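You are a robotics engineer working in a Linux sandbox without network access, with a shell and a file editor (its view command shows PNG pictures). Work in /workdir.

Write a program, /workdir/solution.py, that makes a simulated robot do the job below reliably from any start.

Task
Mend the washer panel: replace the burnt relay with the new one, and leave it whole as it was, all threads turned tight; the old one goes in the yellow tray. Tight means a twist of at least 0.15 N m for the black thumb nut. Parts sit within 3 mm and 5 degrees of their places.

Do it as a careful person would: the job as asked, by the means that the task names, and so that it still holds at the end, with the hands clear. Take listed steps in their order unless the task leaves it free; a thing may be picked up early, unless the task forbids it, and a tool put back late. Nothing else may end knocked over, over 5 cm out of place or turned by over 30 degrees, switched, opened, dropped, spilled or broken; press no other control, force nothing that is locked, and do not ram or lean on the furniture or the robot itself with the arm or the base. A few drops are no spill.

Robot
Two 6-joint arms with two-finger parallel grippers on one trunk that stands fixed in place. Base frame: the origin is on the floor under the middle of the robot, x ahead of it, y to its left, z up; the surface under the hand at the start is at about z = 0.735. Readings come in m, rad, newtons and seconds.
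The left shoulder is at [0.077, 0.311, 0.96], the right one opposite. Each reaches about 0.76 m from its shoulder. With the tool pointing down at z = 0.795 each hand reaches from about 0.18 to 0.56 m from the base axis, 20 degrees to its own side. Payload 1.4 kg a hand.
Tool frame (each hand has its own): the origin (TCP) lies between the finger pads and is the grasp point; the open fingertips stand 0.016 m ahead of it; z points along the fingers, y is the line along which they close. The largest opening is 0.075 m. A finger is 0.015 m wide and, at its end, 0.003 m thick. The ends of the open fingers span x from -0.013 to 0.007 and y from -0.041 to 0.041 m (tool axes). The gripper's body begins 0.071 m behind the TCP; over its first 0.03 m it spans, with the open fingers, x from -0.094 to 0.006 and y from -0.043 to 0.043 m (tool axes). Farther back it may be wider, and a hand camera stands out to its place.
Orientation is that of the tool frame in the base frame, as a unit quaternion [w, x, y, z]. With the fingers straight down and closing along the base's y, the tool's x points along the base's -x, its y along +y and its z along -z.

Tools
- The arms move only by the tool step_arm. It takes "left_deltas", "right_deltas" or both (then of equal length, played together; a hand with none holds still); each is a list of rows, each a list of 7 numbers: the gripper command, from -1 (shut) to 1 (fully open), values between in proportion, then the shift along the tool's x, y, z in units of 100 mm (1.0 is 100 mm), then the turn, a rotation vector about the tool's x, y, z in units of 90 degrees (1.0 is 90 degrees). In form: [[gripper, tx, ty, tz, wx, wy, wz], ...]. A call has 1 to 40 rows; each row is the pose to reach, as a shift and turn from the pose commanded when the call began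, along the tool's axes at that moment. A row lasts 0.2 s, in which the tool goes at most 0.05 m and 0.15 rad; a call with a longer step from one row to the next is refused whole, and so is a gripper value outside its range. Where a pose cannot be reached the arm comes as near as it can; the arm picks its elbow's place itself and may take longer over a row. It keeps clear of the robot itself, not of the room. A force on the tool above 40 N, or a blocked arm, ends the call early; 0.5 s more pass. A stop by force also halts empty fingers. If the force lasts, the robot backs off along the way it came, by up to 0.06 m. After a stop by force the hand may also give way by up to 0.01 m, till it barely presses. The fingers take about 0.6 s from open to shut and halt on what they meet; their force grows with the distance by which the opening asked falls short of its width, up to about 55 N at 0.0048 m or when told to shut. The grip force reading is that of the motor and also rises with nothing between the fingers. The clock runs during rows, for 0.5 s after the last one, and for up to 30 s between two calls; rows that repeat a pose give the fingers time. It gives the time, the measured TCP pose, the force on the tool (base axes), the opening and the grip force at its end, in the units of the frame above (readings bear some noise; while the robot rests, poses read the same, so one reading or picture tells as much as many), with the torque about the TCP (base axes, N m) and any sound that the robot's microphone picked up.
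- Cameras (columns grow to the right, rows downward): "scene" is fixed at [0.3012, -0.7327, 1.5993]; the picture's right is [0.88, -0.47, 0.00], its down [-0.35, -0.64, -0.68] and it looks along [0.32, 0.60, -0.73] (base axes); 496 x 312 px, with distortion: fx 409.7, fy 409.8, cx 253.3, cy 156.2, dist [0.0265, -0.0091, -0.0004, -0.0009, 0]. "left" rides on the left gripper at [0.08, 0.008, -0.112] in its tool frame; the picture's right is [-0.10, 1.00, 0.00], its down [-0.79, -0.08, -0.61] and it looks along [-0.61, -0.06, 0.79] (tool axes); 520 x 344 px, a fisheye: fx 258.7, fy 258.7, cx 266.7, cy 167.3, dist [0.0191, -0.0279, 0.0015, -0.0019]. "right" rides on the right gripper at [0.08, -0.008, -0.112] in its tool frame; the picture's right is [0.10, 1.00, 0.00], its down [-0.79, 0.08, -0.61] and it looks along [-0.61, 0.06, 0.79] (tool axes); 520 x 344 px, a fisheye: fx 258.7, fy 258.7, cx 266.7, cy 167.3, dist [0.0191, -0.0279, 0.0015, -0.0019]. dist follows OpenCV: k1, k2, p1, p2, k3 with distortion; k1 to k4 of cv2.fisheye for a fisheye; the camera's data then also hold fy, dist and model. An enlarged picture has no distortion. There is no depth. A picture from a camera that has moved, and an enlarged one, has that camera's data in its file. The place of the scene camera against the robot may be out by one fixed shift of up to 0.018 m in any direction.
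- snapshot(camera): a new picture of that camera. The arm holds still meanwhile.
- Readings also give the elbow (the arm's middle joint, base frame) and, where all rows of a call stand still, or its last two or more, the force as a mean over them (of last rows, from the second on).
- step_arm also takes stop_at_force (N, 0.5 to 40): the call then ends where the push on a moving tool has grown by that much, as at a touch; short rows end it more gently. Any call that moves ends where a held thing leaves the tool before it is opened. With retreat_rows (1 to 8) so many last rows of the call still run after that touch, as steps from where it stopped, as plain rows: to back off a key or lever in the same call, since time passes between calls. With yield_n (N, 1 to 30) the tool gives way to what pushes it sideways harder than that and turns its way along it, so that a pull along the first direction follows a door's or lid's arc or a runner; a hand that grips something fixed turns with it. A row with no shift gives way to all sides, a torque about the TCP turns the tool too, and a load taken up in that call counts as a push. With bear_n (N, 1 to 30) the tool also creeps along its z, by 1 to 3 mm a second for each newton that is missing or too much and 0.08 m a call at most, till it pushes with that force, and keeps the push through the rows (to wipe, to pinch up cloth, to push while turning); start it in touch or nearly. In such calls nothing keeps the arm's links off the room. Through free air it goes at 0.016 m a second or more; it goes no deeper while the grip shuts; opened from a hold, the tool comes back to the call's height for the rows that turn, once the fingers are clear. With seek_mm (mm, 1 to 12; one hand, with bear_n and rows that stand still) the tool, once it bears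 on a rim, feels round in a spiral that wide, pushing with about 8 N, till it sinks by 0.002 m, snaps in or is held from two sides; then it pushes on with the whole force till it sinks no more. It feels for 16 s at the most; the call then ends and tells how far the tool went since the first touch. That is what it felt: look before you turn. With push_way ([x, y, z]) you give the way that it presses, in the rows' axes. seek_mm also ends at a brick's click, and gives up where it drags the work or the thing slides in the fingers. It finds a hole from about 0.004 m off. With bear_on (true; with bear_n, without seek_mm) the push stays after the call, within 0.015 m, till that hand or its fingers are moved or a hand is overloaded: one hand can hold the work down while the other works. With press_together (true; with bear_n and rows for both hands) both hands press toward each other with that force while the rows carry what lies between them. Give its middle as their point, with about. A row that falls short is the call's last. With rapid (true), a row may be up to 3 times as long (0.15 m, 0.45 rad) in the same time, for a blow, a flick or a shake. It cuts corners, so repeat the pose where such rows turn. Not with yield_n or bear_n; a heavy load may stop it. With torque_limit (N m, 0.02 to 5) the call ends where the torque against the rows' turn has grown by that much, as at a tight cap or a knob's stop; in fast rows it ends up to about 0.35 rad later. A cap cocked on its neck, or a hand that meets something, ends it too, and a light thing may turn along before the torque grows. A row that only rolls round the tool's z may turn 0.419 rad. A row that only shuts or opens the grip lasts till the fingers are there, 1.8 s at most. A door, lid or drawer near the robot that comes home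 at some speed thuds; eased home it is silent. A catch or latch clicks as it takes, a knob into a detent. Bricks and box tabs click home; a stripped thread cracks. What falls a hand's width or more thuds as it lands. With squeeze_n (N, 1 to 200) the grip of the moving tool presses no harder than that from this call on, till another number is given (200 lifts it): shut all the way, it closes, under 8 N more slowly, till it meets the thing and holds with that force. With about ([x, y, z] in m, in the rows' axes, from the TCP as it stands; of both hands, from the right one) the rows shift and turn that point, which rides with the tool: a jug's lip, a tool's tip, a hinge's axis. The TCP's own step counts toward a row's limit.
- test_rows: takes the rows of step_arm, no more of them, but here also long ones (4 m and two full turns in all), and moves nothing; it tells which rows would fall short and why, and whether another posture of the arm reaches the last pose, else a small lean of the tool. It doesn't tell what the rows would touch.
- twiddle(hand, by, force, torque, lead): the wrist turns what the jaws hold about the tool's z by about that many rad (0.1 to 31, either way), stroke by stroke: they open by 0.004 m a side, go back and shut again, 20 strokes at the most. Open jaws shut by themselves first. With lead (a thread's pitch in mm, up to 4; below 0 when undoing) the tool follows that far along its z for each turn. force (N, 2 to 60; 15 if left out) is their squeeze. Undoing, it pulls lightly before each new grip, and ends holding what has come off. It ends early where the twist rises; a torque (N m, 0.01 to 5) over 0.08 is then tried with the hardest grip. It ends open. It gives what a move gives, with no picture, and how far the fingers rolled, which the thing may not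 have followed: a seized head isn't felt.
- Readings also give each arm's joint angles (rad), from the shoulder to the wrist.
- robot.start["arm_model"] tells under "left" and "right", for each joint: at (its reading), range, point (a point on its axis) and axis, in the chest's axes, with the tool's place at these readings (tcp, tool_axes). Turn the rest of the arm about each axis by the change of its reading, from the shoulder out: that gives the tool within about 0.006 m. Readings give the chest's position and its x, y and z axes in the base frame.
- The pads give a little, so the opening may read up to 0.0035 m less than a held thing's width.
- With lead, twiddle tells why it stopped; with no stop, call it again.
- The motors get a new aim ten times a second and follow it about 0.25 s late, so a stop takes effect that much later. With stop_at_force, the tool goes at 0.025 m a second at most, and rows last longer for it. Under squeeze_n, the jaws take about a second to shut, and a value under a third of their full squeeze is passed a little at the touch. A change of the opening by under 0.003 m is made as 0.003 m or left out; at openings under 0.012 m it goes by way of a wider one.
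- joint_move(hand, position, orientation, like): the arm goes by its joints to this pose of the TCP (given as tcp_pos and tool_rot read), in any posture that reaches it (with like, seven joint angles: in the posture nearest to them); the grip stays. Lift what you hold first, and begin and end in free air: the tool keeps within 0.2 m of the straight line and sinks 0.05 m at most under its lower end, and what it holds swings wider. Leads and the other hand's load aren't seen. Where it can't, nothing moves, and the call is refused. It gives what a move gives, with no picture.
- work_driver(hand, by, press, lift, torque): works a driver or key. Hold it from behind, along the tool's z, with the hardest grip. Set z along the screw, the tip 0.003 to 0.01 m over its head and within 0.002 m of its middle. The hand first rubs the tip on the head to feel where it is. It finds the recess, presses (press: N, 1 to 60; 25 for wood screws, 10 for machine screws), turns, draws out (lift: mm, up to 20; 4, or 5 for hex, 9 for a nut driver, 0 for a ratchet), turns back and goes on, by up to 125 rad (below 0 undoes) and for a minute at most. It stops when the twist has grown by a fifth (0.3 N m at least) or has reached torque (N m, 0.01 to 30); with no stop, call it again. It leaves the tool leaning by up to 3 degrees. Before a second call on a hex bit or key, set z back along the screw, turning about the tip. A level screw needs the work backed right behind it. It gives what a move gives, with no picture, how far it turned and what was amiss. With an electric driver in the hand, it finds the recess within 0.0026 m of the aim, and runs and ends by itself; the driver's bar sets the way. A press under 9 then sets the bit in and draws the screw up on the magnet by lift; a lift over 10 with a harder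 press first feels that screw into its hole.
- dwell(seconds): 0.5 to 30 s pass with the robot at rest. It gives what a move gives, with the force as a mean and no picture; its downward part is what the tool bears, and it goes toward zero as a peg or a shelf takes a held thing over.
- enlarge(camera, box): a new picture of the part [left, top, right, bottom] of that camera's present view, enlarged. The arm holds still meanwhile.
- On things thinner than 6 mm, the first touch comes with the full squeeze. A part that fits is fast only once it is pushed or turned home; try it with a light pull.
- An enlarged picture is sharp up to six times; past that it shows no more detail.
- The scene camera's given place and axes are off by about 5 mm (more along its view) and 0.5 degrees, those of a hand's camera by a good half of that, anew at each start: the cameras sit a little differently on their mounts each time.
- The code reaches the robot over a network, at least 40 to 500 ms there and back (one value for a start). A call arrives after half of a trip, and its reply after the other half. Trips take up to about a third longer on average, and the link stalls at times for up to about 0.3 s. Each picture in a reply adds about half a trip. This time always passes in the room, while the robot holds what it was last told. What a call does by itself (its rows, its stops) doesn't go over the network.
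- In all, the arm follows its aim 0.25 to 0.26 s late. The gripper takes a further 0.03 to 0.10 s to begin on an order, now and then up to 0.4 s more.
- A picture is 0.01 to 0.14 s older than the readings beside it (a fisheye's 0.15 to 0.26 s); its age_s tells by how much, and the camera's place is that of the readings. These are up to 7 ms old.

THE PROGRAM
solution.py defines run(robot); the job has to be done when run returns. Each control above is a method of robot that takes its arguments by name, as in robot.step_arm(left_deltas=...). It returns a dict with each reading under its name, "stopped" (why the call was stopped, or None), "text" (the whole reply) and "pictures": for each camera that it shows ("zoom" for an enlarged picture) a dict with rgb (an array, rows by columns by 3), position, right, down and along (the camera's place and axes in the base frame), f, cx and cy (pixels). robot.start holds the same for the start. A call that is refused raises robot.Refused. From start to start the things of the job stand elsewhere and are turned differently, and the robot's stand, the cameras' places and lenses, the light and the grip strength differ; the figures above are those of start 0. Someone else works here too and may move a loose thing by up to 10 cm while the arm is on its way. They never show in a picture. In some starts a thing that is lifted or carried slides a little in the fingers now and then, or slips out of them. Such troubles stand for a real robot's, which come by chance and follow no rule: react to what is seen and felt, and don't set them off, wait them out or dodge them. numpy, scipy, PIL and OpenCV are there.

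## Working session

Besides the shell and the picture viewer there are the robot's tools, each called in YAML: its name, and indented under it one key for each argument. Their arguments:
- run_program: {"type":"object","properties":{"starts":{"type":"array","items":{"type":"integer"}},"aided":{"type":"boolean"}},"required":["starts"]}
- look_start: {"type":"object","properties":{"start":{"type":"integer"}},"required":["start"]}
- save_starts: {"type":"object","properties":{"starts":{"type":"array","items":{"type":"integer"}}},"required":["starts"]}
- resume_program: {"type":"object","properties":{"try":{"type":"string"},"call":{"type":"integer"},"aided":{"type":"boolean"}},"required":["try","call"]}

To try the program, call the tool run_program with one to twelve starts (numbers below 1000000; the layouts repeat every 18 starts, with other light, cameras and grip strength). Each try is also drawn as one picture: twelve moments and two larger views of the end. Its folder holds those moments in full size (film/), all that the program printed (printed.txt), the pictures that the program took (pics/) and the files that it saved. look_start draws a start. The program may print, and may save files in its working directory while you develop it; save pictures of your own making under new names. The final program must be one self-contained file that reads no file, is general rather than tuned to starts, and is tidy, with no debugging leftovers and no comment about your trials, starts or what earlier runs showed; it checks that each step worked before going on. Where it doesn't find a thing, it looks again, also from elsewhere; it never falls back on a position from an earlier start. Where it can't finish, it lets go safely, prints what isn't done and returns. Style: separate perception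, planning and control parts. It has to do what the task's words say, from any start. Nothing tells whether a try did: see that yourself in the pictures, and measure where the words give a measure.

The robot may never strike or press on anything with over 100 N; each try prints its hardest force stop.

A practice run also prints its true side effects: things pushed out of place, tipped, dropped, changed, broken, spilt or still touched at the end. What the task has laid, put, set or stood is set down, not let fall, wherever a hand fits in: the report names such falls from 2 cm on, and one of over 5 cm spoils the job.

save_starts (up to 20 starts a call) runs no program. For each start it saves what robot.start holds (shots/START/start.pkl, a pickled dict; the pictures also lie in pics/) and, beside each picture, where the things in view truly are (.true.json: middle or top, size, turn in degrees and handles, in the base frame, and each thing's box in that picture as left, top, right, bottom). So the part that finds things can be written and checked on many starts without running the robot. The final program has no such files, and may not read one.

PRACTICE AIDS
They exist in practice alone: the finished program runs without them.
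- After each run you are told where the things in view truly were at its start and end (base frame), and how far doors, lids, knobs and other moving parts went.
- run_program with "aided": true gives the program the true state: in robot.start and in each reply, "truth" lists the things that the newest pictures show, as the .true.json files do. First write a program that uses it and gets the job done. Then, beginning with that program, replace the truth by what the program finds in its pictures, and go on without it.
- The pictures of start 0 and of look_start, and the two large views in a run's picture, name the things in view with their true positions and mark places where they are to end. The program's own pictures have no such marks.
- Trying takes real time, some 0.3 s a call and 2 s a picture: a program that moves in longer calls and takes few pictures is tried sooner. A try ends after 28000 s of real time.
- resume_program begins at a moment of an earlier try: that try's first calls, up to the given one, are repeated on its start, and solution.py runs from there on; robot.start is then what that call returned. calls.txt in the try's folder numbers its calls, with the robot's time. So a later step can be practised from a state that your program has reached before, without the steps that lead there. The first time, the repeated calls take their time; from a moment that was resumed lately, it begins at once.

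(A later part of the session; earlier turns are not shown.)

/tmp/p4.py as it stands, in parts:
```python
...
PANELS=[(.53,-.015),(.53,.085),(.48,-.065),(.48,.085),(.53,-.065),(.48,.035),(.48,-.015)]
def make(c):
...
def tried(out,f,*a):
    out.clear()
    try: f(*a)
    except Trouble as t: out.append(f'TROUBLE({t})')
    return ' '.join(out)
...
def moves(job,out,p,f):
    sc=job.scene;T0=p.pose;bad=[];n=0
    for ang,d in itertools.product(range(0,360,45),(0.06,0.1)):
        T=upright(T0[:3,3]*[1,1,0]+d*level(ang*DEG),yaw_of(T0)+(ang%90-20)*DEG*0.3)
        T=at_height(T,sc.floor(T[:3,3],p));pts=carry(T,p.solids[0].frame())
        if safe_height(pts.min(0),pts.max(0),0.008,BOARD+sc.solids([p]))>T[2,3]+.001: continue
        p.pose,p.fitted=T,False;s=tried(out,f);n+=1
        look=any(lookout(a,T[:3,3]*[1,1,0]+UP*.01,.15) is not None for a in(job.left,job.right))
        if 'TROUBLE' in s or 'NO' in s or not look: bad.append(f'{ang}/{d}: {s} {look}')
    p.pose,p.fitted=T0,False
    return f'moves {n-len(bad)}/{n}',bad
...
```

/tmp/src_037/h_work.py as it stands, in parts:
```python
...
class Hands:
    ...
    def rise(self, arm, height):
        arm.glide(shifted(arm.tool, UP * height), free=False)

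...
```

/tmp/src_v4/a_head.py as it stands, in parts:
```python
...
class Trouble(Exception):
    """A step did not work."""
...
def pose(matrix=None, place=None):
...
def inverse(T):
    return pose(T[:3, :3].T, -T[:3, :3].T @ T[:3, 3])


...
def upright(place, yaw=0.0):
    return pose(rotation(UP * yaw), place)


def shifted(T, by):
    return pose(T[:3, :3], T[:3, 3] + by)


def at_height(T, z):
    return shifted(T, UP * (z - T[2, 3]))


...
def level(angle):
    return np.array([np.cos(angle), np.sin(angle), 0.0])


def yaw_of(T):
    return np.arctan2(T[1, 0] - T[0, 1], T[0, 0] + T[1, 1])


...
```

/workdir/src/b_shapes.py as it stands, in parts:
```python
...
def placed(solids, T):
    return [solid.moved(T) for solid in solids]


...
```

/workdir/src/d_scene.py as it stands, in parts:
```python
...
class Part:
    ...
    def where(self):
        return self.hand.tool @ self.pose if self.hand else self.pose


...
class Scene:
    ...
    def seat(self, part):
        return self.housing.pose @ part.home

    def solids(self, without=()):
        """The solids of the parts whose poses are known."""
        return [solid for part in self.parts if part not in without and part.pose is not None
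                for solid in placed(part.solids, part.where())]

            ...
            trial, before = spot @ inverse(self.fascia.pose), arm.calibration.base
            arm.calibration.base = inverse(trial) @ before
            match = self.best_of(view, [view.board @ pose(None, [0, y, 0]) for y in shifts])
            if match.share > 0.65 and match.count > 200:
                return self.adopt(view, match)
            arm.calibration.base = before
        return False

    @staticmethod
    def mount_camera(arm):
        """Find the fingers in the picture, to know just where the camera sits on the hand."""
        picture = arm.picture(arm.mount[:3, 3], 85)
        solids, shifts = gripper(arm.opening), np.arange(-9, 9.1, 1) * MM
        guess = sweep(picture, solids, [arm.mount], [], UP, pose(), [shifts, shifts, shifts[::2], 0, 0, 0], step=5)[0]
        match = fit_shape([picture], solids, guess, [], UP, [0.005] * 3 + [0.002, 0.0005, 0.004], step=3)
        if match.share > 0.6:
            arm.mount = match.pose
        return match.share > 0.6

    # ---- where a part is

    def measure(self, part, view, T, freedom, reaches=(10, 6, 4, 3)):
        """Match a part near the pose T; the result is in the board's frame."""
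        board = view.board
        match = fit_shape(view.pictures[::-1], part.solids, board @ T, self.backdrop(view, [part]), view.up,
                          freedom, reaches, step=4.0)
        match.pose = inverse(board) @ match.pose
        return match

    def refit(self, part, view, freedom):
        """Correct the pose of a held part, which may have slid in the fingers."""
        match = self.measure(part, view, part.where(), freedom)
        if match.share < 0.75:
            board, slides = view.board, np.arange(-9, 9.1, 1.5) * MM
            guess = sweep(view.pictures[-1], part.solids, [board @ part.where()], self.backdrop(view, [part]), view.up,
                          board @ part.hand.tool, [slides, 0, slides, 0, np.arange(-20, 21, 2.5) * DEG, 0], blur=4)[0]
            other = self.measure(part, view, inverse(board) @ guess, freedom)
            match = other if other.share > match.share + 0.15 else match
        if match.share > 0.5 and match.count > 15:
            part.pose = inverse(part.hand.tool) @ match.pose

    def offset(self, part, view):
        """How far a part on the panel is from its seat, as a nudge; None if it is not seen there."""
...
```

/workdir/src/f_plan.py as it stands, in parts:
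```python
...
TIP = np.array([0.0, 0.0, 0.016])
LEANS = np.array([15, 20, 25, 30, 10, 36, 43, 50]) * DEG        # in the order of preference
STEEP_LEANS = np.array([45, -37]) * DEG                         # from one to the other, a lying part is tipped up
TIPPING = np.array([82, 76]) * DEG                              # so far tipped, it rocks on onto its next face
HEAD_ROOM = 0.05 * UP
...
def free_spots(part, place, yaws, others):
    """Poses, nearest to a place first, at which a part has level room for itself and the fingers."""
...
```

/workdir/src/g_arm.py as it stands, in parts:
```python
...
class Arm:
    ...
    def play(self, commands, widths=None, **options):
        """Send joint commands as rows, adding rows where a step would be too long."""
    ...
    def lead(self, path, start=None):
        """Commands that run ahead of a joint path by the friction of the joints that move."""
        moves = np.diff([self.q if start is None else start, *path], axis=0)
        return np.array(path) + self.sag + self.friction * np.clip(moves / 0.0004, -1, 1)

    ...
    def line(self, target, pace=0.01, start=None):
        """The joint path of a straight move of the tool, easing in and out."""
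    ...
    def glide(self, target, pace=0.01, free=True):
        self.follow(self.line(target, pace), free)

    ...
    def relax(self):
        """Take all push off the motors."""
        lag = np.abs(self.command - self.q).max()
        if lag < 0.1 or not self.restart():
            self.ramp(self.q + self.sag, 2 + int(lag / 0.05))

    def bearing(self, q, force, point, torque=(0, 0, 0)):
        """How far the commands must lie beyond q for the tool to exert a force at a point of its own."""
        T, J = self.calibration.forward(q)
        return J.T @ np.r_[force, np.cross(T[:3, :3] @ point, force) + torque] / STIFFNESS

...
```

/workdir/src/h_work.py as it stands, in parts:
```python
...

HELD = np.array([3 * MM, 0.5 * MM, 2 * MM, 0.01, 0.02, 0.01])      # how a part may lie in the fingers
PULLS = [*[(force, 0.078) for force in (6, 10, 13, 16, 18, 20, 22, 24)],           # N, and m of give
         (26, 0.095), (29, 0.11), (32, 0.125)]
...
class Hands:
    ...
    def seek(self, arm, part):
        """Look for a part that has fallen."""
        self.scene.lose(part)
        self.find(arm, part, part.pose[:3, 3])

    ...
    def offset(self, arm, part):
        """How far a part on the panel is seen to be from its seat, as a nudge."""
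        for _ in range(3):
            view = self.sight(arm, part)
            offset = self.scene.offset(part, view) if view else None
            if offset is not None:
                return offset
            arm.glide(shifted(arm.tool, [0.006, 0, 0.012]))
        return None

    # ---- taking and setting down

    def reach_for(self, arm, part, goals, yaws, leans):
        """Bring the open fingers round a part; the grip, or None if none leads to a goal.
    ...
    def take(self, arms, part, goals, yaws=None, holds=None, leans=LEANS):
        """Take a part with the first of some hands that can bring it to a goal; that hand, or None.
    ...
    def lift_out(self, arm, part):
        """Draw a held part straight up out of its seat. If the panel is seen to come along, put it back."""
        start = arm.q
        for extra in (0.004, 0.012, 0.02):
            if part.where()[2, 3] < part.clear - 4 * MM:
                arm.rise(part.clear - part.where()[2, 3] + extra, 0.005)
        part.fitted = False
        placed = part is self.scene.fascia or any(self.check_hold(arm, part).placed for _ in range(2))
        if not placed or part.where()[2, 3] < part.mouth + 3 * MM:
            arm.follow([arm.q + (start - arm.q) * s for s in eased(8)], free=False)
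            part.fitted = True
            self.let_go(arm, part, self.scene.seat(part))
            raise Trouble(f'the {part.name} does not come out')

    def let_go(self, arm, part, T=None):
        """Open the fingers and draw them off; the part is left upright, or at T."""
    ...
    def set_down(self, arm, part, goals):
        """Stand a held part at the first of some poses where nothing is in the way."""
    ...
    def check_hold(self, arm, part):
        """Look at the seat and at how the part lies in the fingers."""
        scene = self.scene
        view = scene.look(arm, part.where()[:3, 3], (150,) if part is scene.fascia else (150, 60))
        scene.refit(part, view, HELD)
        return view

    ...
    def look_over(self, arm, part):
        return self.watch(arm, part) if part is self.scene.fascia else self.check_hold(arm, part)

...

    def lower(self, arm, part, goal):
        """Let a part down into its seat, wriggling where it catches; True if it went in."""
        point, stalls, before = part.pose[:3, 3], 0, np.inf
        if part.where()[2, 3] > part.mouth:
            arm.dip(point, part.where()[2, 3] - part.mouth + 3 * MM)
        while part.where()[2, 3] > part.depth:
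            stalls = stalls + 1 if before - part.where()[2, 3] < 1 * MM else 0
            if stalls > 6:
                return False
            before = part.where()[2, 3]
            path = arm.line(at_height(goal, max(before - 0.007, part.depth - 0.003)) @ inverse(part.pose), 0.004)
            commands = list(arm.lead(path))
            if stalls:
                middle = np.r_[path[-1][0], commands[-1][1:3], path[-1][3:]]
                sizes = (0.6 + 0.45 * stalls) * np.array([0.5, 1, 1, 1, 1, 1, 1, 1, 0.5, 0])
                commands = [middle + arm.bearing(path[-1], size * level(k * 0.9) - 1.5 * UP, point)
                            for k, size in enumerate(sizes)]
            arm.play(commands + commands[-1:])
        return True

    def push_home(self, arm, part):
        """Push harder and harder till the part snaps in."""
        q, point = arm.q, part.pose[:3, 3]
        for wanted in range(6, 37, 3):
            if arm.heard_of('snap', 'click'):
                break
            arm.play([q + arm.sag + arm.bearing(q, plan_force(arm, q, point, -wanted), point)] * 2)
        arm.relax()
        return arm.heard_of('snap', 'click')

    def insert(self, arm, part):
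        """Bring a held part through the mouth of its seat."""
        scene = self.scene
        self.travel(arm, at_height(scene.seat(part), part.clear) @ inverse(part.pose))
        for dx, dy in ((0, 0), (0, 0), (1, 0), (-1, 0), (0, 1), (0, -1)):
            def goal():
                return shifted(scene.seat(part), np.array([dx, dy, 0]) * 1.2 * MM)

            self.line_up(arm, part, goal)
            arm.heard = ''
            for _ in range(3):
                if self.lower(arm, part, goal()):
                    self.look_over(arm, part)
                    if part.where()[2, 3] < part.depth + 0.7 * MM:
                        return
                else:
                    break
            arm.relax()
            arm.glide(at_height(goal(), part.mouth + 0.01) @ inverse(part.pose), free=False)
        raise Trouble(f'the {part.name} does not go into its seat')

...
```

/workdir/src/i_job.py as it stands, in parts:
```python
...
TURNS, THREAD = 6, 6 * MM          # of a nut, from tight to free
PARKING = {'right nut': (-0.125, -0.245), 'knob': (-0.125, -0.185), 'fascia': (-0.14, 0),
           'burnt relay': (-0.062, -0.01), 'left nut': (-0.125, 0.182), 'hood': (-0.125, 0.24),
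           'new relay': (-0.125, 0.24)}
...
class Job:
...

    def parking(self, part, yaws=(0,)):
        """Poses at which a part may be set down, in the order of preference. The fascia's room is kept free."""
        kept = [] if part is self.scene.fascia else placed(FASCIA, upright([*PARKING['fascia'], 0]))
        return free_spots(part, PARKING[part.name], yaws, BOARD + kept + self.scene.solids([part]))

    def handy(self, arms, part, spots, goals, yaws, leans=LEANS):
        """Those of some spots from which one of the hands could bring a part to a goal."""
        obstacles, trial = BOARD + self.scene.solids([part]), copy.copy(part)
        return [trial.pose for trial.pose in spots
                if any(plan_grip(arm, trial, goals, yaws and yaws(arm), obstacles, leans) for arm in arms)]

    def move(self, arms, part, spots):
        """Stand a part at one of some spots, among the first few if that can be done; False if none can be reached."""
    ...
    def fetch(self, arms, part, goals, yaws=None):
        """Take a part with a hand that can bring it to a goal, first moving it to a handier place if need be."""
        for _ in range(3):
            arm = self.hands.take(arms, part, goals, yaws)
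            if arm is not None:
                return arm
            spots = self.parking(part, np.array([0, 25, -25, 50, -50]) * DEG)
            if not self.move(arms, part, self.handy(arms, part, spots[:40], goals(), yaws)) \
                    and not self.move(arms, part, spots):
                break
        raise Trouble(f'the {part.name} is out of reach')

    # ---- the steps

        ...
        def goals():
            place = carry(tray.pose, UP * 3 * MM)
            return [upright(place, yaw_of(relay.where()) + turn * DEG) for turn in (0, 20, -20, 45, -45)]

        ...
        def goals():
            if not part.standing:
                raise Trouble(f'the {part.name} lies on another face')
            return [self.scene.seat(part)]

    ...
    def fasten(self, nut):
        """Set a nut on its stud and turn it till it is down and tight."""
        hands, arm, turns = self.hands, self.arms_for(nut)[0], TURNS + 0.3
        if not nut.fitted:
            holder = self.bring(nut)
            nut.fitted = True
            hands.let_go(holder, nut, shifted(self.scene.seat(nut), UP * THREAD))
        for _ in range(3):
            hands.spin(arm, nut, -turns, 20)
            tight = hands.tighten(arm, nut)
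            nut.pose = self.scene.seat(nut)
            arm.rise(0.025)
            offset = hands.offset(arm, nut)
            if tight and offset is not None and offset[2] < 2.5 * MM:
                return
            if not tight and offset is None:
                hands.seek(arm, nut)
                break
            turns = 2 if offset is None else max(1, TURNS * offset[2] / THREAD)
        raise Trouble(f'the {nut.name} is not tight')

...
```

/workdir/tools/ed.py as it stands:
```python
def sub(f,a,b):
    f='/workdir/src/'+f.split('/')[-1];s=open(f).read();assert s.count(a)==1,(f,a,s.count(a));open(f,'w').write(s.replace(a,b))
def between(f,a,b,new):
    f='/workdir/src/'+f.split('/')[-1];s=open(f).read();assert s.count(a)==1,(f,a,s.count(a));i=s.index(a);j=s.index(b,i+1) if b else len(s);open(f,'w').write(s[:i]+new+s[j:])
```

```bash
cd /workdir; cat > /tmp/e1.py <<'E'
import sys;sys.path.insert(0,'/workdir/tools')
from ed import *
sub('d_scene.py',"match = other if other.share > match.share + 0.15 else match","match = other if other.share > match.share + 0.15 and other.count > 1.5 * match.count else match")
sub('f_plan.py',"LEANS = np.array([15, 20, 25, 30, 10, 36, 43, 50]) * DEG        # in the order of preference\n",
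"LEANS = np.array([15, 20, 25, 30, 10, 36, 43, 50]) * DEG        # in the order of preference\nGENTLE_LEANS = LEANS[:5]                                        # with these the camera sees well into a seat\n")
sub('h_work.py',"""HELD = np.array([3 * MM, 0.5 * MM, 2 * MM, 0.01, 0.02, 0.01])      # how a part may lie in the fingers
""","""HELD = [3 * MM, 0.5 * MM, 2 * MM, 0.01, 0.02, 0.01]                # how a part may lie in the fingers,
PUSHED_UP = [0.2 * MM, *HELD[1:]]                                  # and how its seat may have shifted it there
ASTRAY = 4.5 * MM                # so far beside its seat, a part has missed it
""")
sub('h_work.py',"        scene.refit(part, view, HELD)\n","        scene.refit(part, view, HELD if part.where()[2, 3] > part.mouth + MM else PUSHED_UP)\n")
between('h_work.py','    def lower(self','    def push_home','''    @staticmethod
    def astray(part, goal):
        return np.linalg.norm(gap(part.where(), goal)[:2]) > ASTRAY

    def lower(self, arm, part, goal):
        """Let a part down into its seat, wriggling where it catches; True if it went in."""
        point, stalls, before = part.pose[:3, 3], 0, np.inf
        if part.where()[2, 3] > part.mouth:
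            arm.dip(point, part.where()[2, 3] - part.mouth + 3 * MM)
        while part.where()[2, 3] > part.depth:
            stalls = stalls + 1 if before - part.where()[2, 3] < 1 * MM else 0
            if stalls > 6 or self.astray(part, goal):
                return False
            before = part.where()[2, 3]
            path = arm.line(at_height(goal, max(before - 0.007, part.depth - 0.003)) @ inverse(part.pose), 0.004)
            commands = list(arm.lead(path))
            if stalls:
                middle = np.r_[path[-1][0], commands[-1][1:3], path[-1][3:]]
                sizes = (0.6 + 0.45 * stalls) * np.array([0.5, 1, 1, 1, 1, 1, 1, 1, 0.5, 0])
                commands = [middle + arm.bearing(path[-1], size * level(k * 0.9) - 1.5 * UP, point)
                            for k, size in enumerate(sizes)]
            arm.play(commands + commands[-1:])
        return not self.astray(part, goal)

''')
between('h_work.py',"""            for _ in range(3):
                if self.lower(""","        raise Trouble(f'the {part.name} does not go into",'''            for _ in range(3):
                if not self.lower(arm, part, goal()):
                    break
                self.look_over(arm, part)
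                if part.where()[2, 3] < part.depth + 0.7 * MM and not self.astray(part, goal()):
                    return
            arm.relax()
            if self.astray(part, goal()):
                arm.rise(part.mouth + 0.01 - part.where()[2, 3])
            arm.glide(at_height(goal(), part.mouth + 0.01) @ inverse(part.pose), free=False)
''')
between('i_job.py','    def parking(self','    def handy','''    def parking(self, part, yaws=(0,), side=1):
        """Poses at which a part may be set down, the handiest first; with side -1, on the mat's other side."""
        kept = [] if part is self.scene.fascia else placed(FASCIA, upright([*PARKING['fascia'], 0]))
        return free_spots(part, np.multiply(PARKING[part.name], (1, side)), yaws,
                          BOARD + kept + self.scene.solids([part]))

''')
between('i_job.py',"""        for _ in range(3):
            arm = self.hands.take(arms, part, goals, yaws)""","        raise Trouble(f'the {part.name} is out of reach')\n\n    # ---- the steps",'''        for leans in (GENTLE_LEANS, GENTLE_LEANS, LEANS, LEANS, LEANS):
            arm = self.hands.take(arms, part, goals, yaws, leans=leans)
            if arm is not None:
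                return arm
            spots = self.parking(part, np.array([0, 25, -25, 50, -50]) * DEG)
            if not self.move(arms, part, self.handy(arms, part, spots[:40], goals(), yaws, leans)) \\
                    and leans is LEANS and not self.move(arms, part, spots):
                break
''')
sub('i_job.py',"""            hands.let_go(holder, nut, shifted(self.scene.seat(nut), UP * THREAD))
""","""            hands.let_go(holder, nut, shifted(self.scene.seat(nut), UP * THREAD))
            if hands.offset(holder, nut) is None:
                hands.seek(holder, nut)
                raise Trouble(f'the {nut.name} is not on its stud')
""")
sub('i_job.py',"""                part.fitted = False
                self.hands.set_down(part.hand, part, self.parking(part, (0, yaw_of(part.where()))))
""","""                part.fitted, yaws = False, (0, yaw_of(part.where()))
                self.hands.set_down(part.hand, part, self.parking(part, yaws) + self.parking(part, yaws, -1))
""")
E
python3 /tmp/e1.py && sed -i 's/yaws=None,holds=None,leans=LEANS/yaws=None,holds=None,leans=LEANS/' /tmp/p4.py && (timeout 560 python3 /tmp/p6.py 0 > /tmp/o0.txt & timeout 560 python3 /tmp/p6.py 1 > /tmp/o1.txt; wait); cat /tmp/o0.txt /tmp/o1.txt | grep -cE "seat"; cat /tmp/o0.txt /tmp/o1.txt | grep -E "==|TROUBLE|NO|r[0-9]+b[0-9.]+ >seat|[lr](36|43|50)b"; head -26 /tmp/o0.txt
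```

```text
168
== (0.53, -0.015)
== (0.48, -0.065)
== (0.53, -0.065)
== (0.48, -0.015)
== (0.53, 0.085)
== (0.48, 0.085)
== (0.48, 0.035)
== (0.53, -0.015)
   (0.011, 0.25) -180 l15b1.1 >(-125,300)b2.0 l15b2.1 >seat b0.9 0.8s
   (0.011, 0.25) -135 l15b1.3 >(-125,300)b2.0 l15b2.1 >seat b0.9 0.7s
   (0.011, 0.25) -90 l15b1.1 >seat b0.9 0.0s
   (0.011, 0.25) -45 l15b1.3 >seat b0.9 0.0s
   (0.011, 0.25) 0 l15b1.3 >seat b0.9 0.0s
   (0.011, 0.25) 45 l15b1.2 >seat b0.9 0.0s
   (0.011, 0.25) 90 l15b1.3 >(-125,300)b2.0 l15b2.1 >seat b0.9 0.6s
   (0.011, 0.25) 135 l15b1.2 >(-125,300)b2.0 l15b2.1 >seat b0.9 0.8s
   (-0.03, 0.3) -180 l15b1.5 >(-125,300)b2.0 l15b2.1 >seat b0.9 0.8s
   (-0.03, 0.3) -135 l15b1.6 >(-125,300)b2.0 l15b2.1 >seat b0.9 0.6s
   (-0.03, 0.3) -90 l15b1.5 >seat b0.9 0.0s
   (-0.03, 0.3) -45 l15b1.6 >seat b0.9 0.0s
   (-0.03, 0.3) 0 l15b1.6 >seat b0.9 0.0s
   (-0.03, 0.3) 45 l15b1.6 >seat b0.9 0.0s
   (-0.03, 0.3) 90 l15b1.6 >(-125,300)b2.0 l15b2.1 >seat b0.9 0.6s
   (-0.03, 0.3) 135 l15b1.6 >(-125,300)b2.0 l15b2.1 >seat b0.9 0.8s
   (0.03, 0.32) -180 l15b1.0 >(-125,300)b2.0 l15b2.1 >seat b0.9 0.8s
   (0.03, 0.32) -135 l15b1.1 >(-125,300)b2.0 l15b2.1 >seat b0.9 0.8s
   (0.03, 0.32) -90 l20b0.9 >seat b1.1 0.0s
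   (0.03, 0.32) -45 l15b1.1 >seat b0.9 0.0s
   (0.03, 0.32) 0 l15b1.2 >seat b0.9 0.0s
   (0.03, 0.32) 45 l15b1.1 >seat b0.9 0.0s
   (0.03, 0.32) 90 l15b1.0 >seat b0.9 0.0s
   (0.03, 0.32) 135 l15b1.1 >(-125,300)b2.0 l15b2.1 >seat b0.9 0.7s
== (0.48, -0.065)
```

```bash
cd /workdir; cat > /tmp/p8.py <<'E'
import sys;sys.path.insert(0,'/tmp')
from p4 import *
for c in PANELS:
  for xy,yaw in(((-.124,.242),89),((-.124,.242),-91),((-.124,.3),120),((-.165,.24),60)):
    job,out=make(c);sc=job.scene;sc.new_relay.pose=upright([*xy,0],yaw*DEG)
    for p in(sc.knob,sc.right_nut,sc.left_nut,sc.fascia,sc.hood,sc.old_relay): s=tried(out,job.remove,p);assert 'TROUBLE' not in s,s
    tried(out,scrap,job)
    print(c,xy,yaw,tried(out,job.bring,sc.new_relay),'|',tried(out,job.bring,sc.hood),flush=True)
E
(timeout 570 python3 /tmp/p8.py > /tmp/o2.txt; timeout 300 python3 /tmp/p4.py 1 > /tmp/o1.txt) & timeout 570 python3 /tmp/p4.py 0 > /tmp/o0.txt; wait; cat /tmp/o2.txt; grep -hE "==|moves" /tmp/o0.txt /tmp/o1.txt | cut -c1-260
```

```text
(0.53, -0.015) (-0.124, 0.242) 89 l15b2.1 >(-125,240)b2.0 l15b2.1 >seat b0.9 | l15b2.1 >seat b0.9
(0.53, -0.015) (-0.124, 0.242) -91 l15b2.0 >seat b0.9 | l15b2.1 >seat b0.9
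(0.53, -0.015) (-0.124, 0.3) 120 l15b2.1 >(-125,300)b2.0 l15b2.1 >seat b0.9 | l15b2.1 >seat b0.9
(0.53, -0.015) (-0.165, 0.24) 60 l15b2.2 >seat b0.9 | l15b2.1 >seat b0.9
(0.53, 0.085) (-0.124, 0.242) 89 l15b2.0 >seat b1.3 | l15b2.1 >seat b1.3
(0.53, 0.085) (-0.124, 0.242) -91 l15b2.1 >(-125,240)b2.0 l15b2.1 >seat b1.3 | l15b2.1 >seat b1.3
(0.53, 0.085) (-0.124, 0.3) 120 l15b2.1 >(-125,300)b2.0 l15b2.1 >seat b1.3 | l15b2.1 >seat b1.3
(0.53, 0.085) (-0.165, 0.24) 60 l15b2.3 >seat b1.3 | l15b2.1 >seat b1.3
(0.48, -0.065) (-0.124, 0.242) 89 r25b0.9 >seat b1.2 | l15b2.3 >seat b1.1
(0.48, -0.065) (-0.124, 0.242) -91 l15b2.2 >seat b1.1 | l15b2.3 >seat b1.1
(0.48, -0.065) (-0.124, 0.3) 120 l15b2.3 >(-125,300)b2.2 l15b2.3 >seat b1.1 | l15b2.2 >seat b1.1
(0.48, -0.065) (-0.165, 0.24) 60 l15b2.3 >seat b1.1 | l15b2.3 >seat b1.1
(0.48, 0.085) (-0.124, 0.242) 89 l15b2.2 >seat b1.6 | l15b2.3 >seat b1.6
(0.48, 0.085) (-0.124, 0.242) -91 l15b2.3 >(-125,240)b2.2 l15b2.3 >seat b1.6 | l15b2.3 >seat b1.6
(0.48, 0.085) (-0.124, 0.3) 120 l15b2.3 >(-125,300)b2.2 l15b2.3 >seat b1.6 | l15b2.3 >seat b1.6
(0.48, 0.085) (-0.165, 0.24) 60 l15b2.5 >seat b1.6 | l15b2.3 >seat b1.6
(0.53, -0.065) (-0.124, 0.242) 89 r30b0.8 >seat b1.0 | l25b2.3 >seat b1.1
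(0.53, -0.065) (-0.124, 0.242) -91 l25b2.0 >seat b1.1 | l25b2.3 >seat b1.1
(0.53, -0.065) (-0.124, 0.3) 120 l15b2.1 >(-125,300)b2.0 l25b2.3 >seat b1.1 | l25b2.2 >seat b1.1
(0.53, -0.065) (-0.165, 0.24) 60 l25b2.1 >seat b1.1 | l25b2.3 >seat b1.1
(0.48, 0.035) (-0.124, 0.242) 89 l15b2.3 >(-125,240)b2.2 l15b2.3 >seat b1.5 | l15b2.3 >seat b1.5
(0.48, 0.035) (-0.124, 0.242) -91 l15b2.2 >seat b1.5 | l15b2.3 >seat b1.5
(0.48, 0.035) (-0.124, 0.3) 120 l15b2.3 >(-125,300)b2.3 l15b2.3 >seat b1.5 | l15b2.3 >seat b1.5
(0.48, 0.035) (-0.165, 0.24) 60 l15b2.5 >seat b1.5 | l15b2.3 >seat b1.5
(0.48, -0.015) (-0.124, 0.242) 89 r30b0.6 >seat b1.1 | l15b2.3 >seat b1.3
(0.48, -0.015) (-0.124, 0.242) -91 l15b2.2 >seat b1.3 | l15b2.3 >seat b1.3
(0.48, -0.015) (-0.124, 0.3) 120 l15b2.3 >(-125,300)b2.2 l15b2.3 >seat b1.3 | l15b2.3 >seat b1.3
(0.48, -0.015) (-0.165, 0.24) 60 l15b2.4 >seat b1.3 | l15b2.3 >seat b1.3
== (0.53, -0.015)
  scrap moves 8/8 [] r15b1.2 >(0,-255)b1.4
  on new relay moves 10/10 [] l15b1.6 >seat b0.9
  on hood moves 12/12 [] l15b2.1 >seat b0.9
  on fascia moves 4/4 [] r30b1.8 >seat b0.9
  on left nut moves 12/12 [] l15b2.0 >seat b1.1
  on right nut moves 11/11 [] r15b2.1 >seat b1.2
  on knob moves 11/11 [] r15b2.1 >seat b1.0
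== (0.48, -0.065)
  scrap moves 8/8 [] r15b1.7 >(0,-255)b1.7
  on new relay moves 10/10 [] l15b1.8 >seat b1.1
  on hood moves 12/12 [] l15b2.2 >seat b1.1
  on fascia moves 4/4 [] r15b2.0 >seat b1.2
  on left nut moves 12/12 [] l15b2.1 >seat b1.3
  on right nut moves 11/11 [] r15b2.4 >seat b1.6
  on knob moves 11/11 [] r15b2.3 >seat b1.5
== (0.53, -0.065)
  scrap moves 8/8 [] r15b1.4 >(0,-255)b1.4
  on new relay moves 10/10 [] l25b1.8 >seat b1.1
  on hood moves 12/12 [] l25b2.2 >seat b1.1
  on fascia moves 4/4 [] r25b1.9 >seat b1.0
  on left nut moves 12/12 [] l20b2.0 >seat b1.1
  on right nut moves 11/11 [] r15b2.1 >seat b1.3
  on knob moves 11/11 [] r15b2.1 >seat b1.2
== (0.48, -0.015)
  scrap moves 8/8 [] r15b1.5 >(0,-255)b1.7
  on new relay moves 10/10 [] l15b1.9 >seat b1.3
  on hood moves 12/12 [] l15b2.3 >seat b1.3
  on fascia moves 4/4 [] r15b1.8 >seat b1.0
  on left nut moves 12/12 [] l15b2.2 >seat b1.4
  on right nut moves 11/11 [] r15b2.3 >seat b1.5
  on knob moves 11/11 [] r15b2.3 >seat b1.4
== (0.53, 0.085)
  scrap moves 8/8 [] r25b0.9 >(0,-255)b1.6
  on new relay moves 10/10 [] l15b1.6 >seat b1.3
  on hood moves 12/12 [] l15b2.1 >seat b1.3
  on fascia moves 4/4 [] l20b1.9 >seat b1.0
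  on left nut moves 12/12 [] l15b2.1 >seat b1.3
  on right nut moves 11/11 [] r20b2.1 >seat b1.0
  on knob moves 11/11 [] r25b2.1 >seat b0.9
== (0.48, 0.085)
  scrap moves 8/8 [] r15b1.0 >(0,-255)b1.5
  on new relay moves 10/10 [] l15b1.9 >seat b1.6
  on hood moves 12/12 [] l15b2.3 >seat b1.6
  on fascia moves 4/4 [] l15b2.0 >seat b1.3
  on left nut moves 12/12 [] l15b2.3 >seat b1.6
  on right nut moves 11/11 [] r15b2.2 >seat b1.2
  on knob moves 11/11 [] r20b2.2 >seat b1.1
== (0.48, 0.035)
  scrap moves 8/8 [] r15b1.3 >(0,-255)b1.7
  on new relay moves 10/10 [] l15b1.9 >seat b1.5
  on hood moves 12/12 [] l15b2.3 >seat b1.5
  on fascia moves 4/4 [] l15b1.9 >seat b1.1
  on left nut moves 12/12 [] l15b2.3 >seat b1.6
  on right nut moves 11/11 [] r15b2.3 >seat b1.4
  on knob moves 11/11 [] r15b2.2 >seat b1.2
```

```bash
cd /workdir; cat > /tmp/e2.py <<'E'
import sys;sys.path.insert(0,'/workdir/tools')
from ed import *
between('i_job.py',"    def fetch(self","        raise Trouble(f'the {part.name} is out of reach')\n\n    # ---- the steps",'''    def fetch(self, arms, part, goals, yaws=None):
        """Take a part with a hand that can bring it to a goal, first moving it to a handier place if need be.

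        The first hand is preferred, with a gentle lean, even if the part has to be moved for that.
        """
        for takers, leans in [(arms[:1], GENTLE_LEANS)] * 2 + [(arms, LEANS)] * 3:
            arm = self.hands.take(takers, part, goals, yaws, leans=leans)
            if arm is not None:
                return arm
            spots = self.parking(part, np.array([0, 25, -25, 50, -50]) * DEG)
            if not self.move(arms, part, self.handy(takers, part, spots[:40], goals(), yaws, leans)) \\
                    and leans is LEANS and not self.move(arms, part, spots):
                break
''')
E
python3 /tmp/e2.py; sed -i "s/        if 'TROUBLE' in s or 'NO' in s or not look: bad/        if 'TROUBLE' in s or 'NO' in s or not look or s.count('>')>2: bad/" /tmp/p4.py
(timeout 570 python3 /tmp/p8.py > /tmp/o2.txt; timeout 300 python3 /tmp/p4.py 1 > /tmp/o1.txt) & timeout 570 python3 /tmp/p4.py 0 > /tmp/o0.txt; wait; grep -E " 89 " /tmp/o2.txt; grep -hE "moves" /tmp/o0.txt /tmp/o1.txt | grep -v '\[\]' | cut -c1-400; grep -hc moves /tmp/o0.txt /tmp/o1.txt; bash tools/build.sh; awk 'length>120' solution.py; cp -r src /tmp/src_v5; cp solution.py /tmp/solution_v5.py
```

```text
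(0.53, -0.015) (-0.124, 0.242) 89 l15b2.1 >(-125,240)b2.0 l15b2.1 >seat b0.9 | l15b2.1 >seat b0.9
(0.53, 0.085) (-0.124, 0.242) 89 l15b2.0 >seat b1.3 | l15b2.1 >seat b1.3
(0.48, -0.065) (-0.124, 0.242) 89 l15b2.2 >(-125,240)b2.2 l15b2.2 >seat b1.1 | l15b2.3 >seat b1.1
(0.48, 0.085) (-0.124, 0.242) 89 l15b2.2 >seat b1.6 | l15b2.3 >seat b1.6
(0.53, -0.065) (-0.124, 0.242) 89 l15b2.0 >(-125,240)b1.9 l25b2.2 >seat b1.1 | l25b2.3 >seat b1.1
(0.48, 0.035) (-0.124, 0.242) 89 l15b2.3 >(-125,240)b2.2 l15b2.3 >seat b1.5 | l15b2.3 >seat b1.5
(0.48, -0.015) (-0.124, 0.242) 89 l15b2.3 >(-125,240)b2.2 l15b2.3 >seat b1.3 | l15b2.3 >seat b1.3
28
21
  2206  13869 111135 solution.py
```

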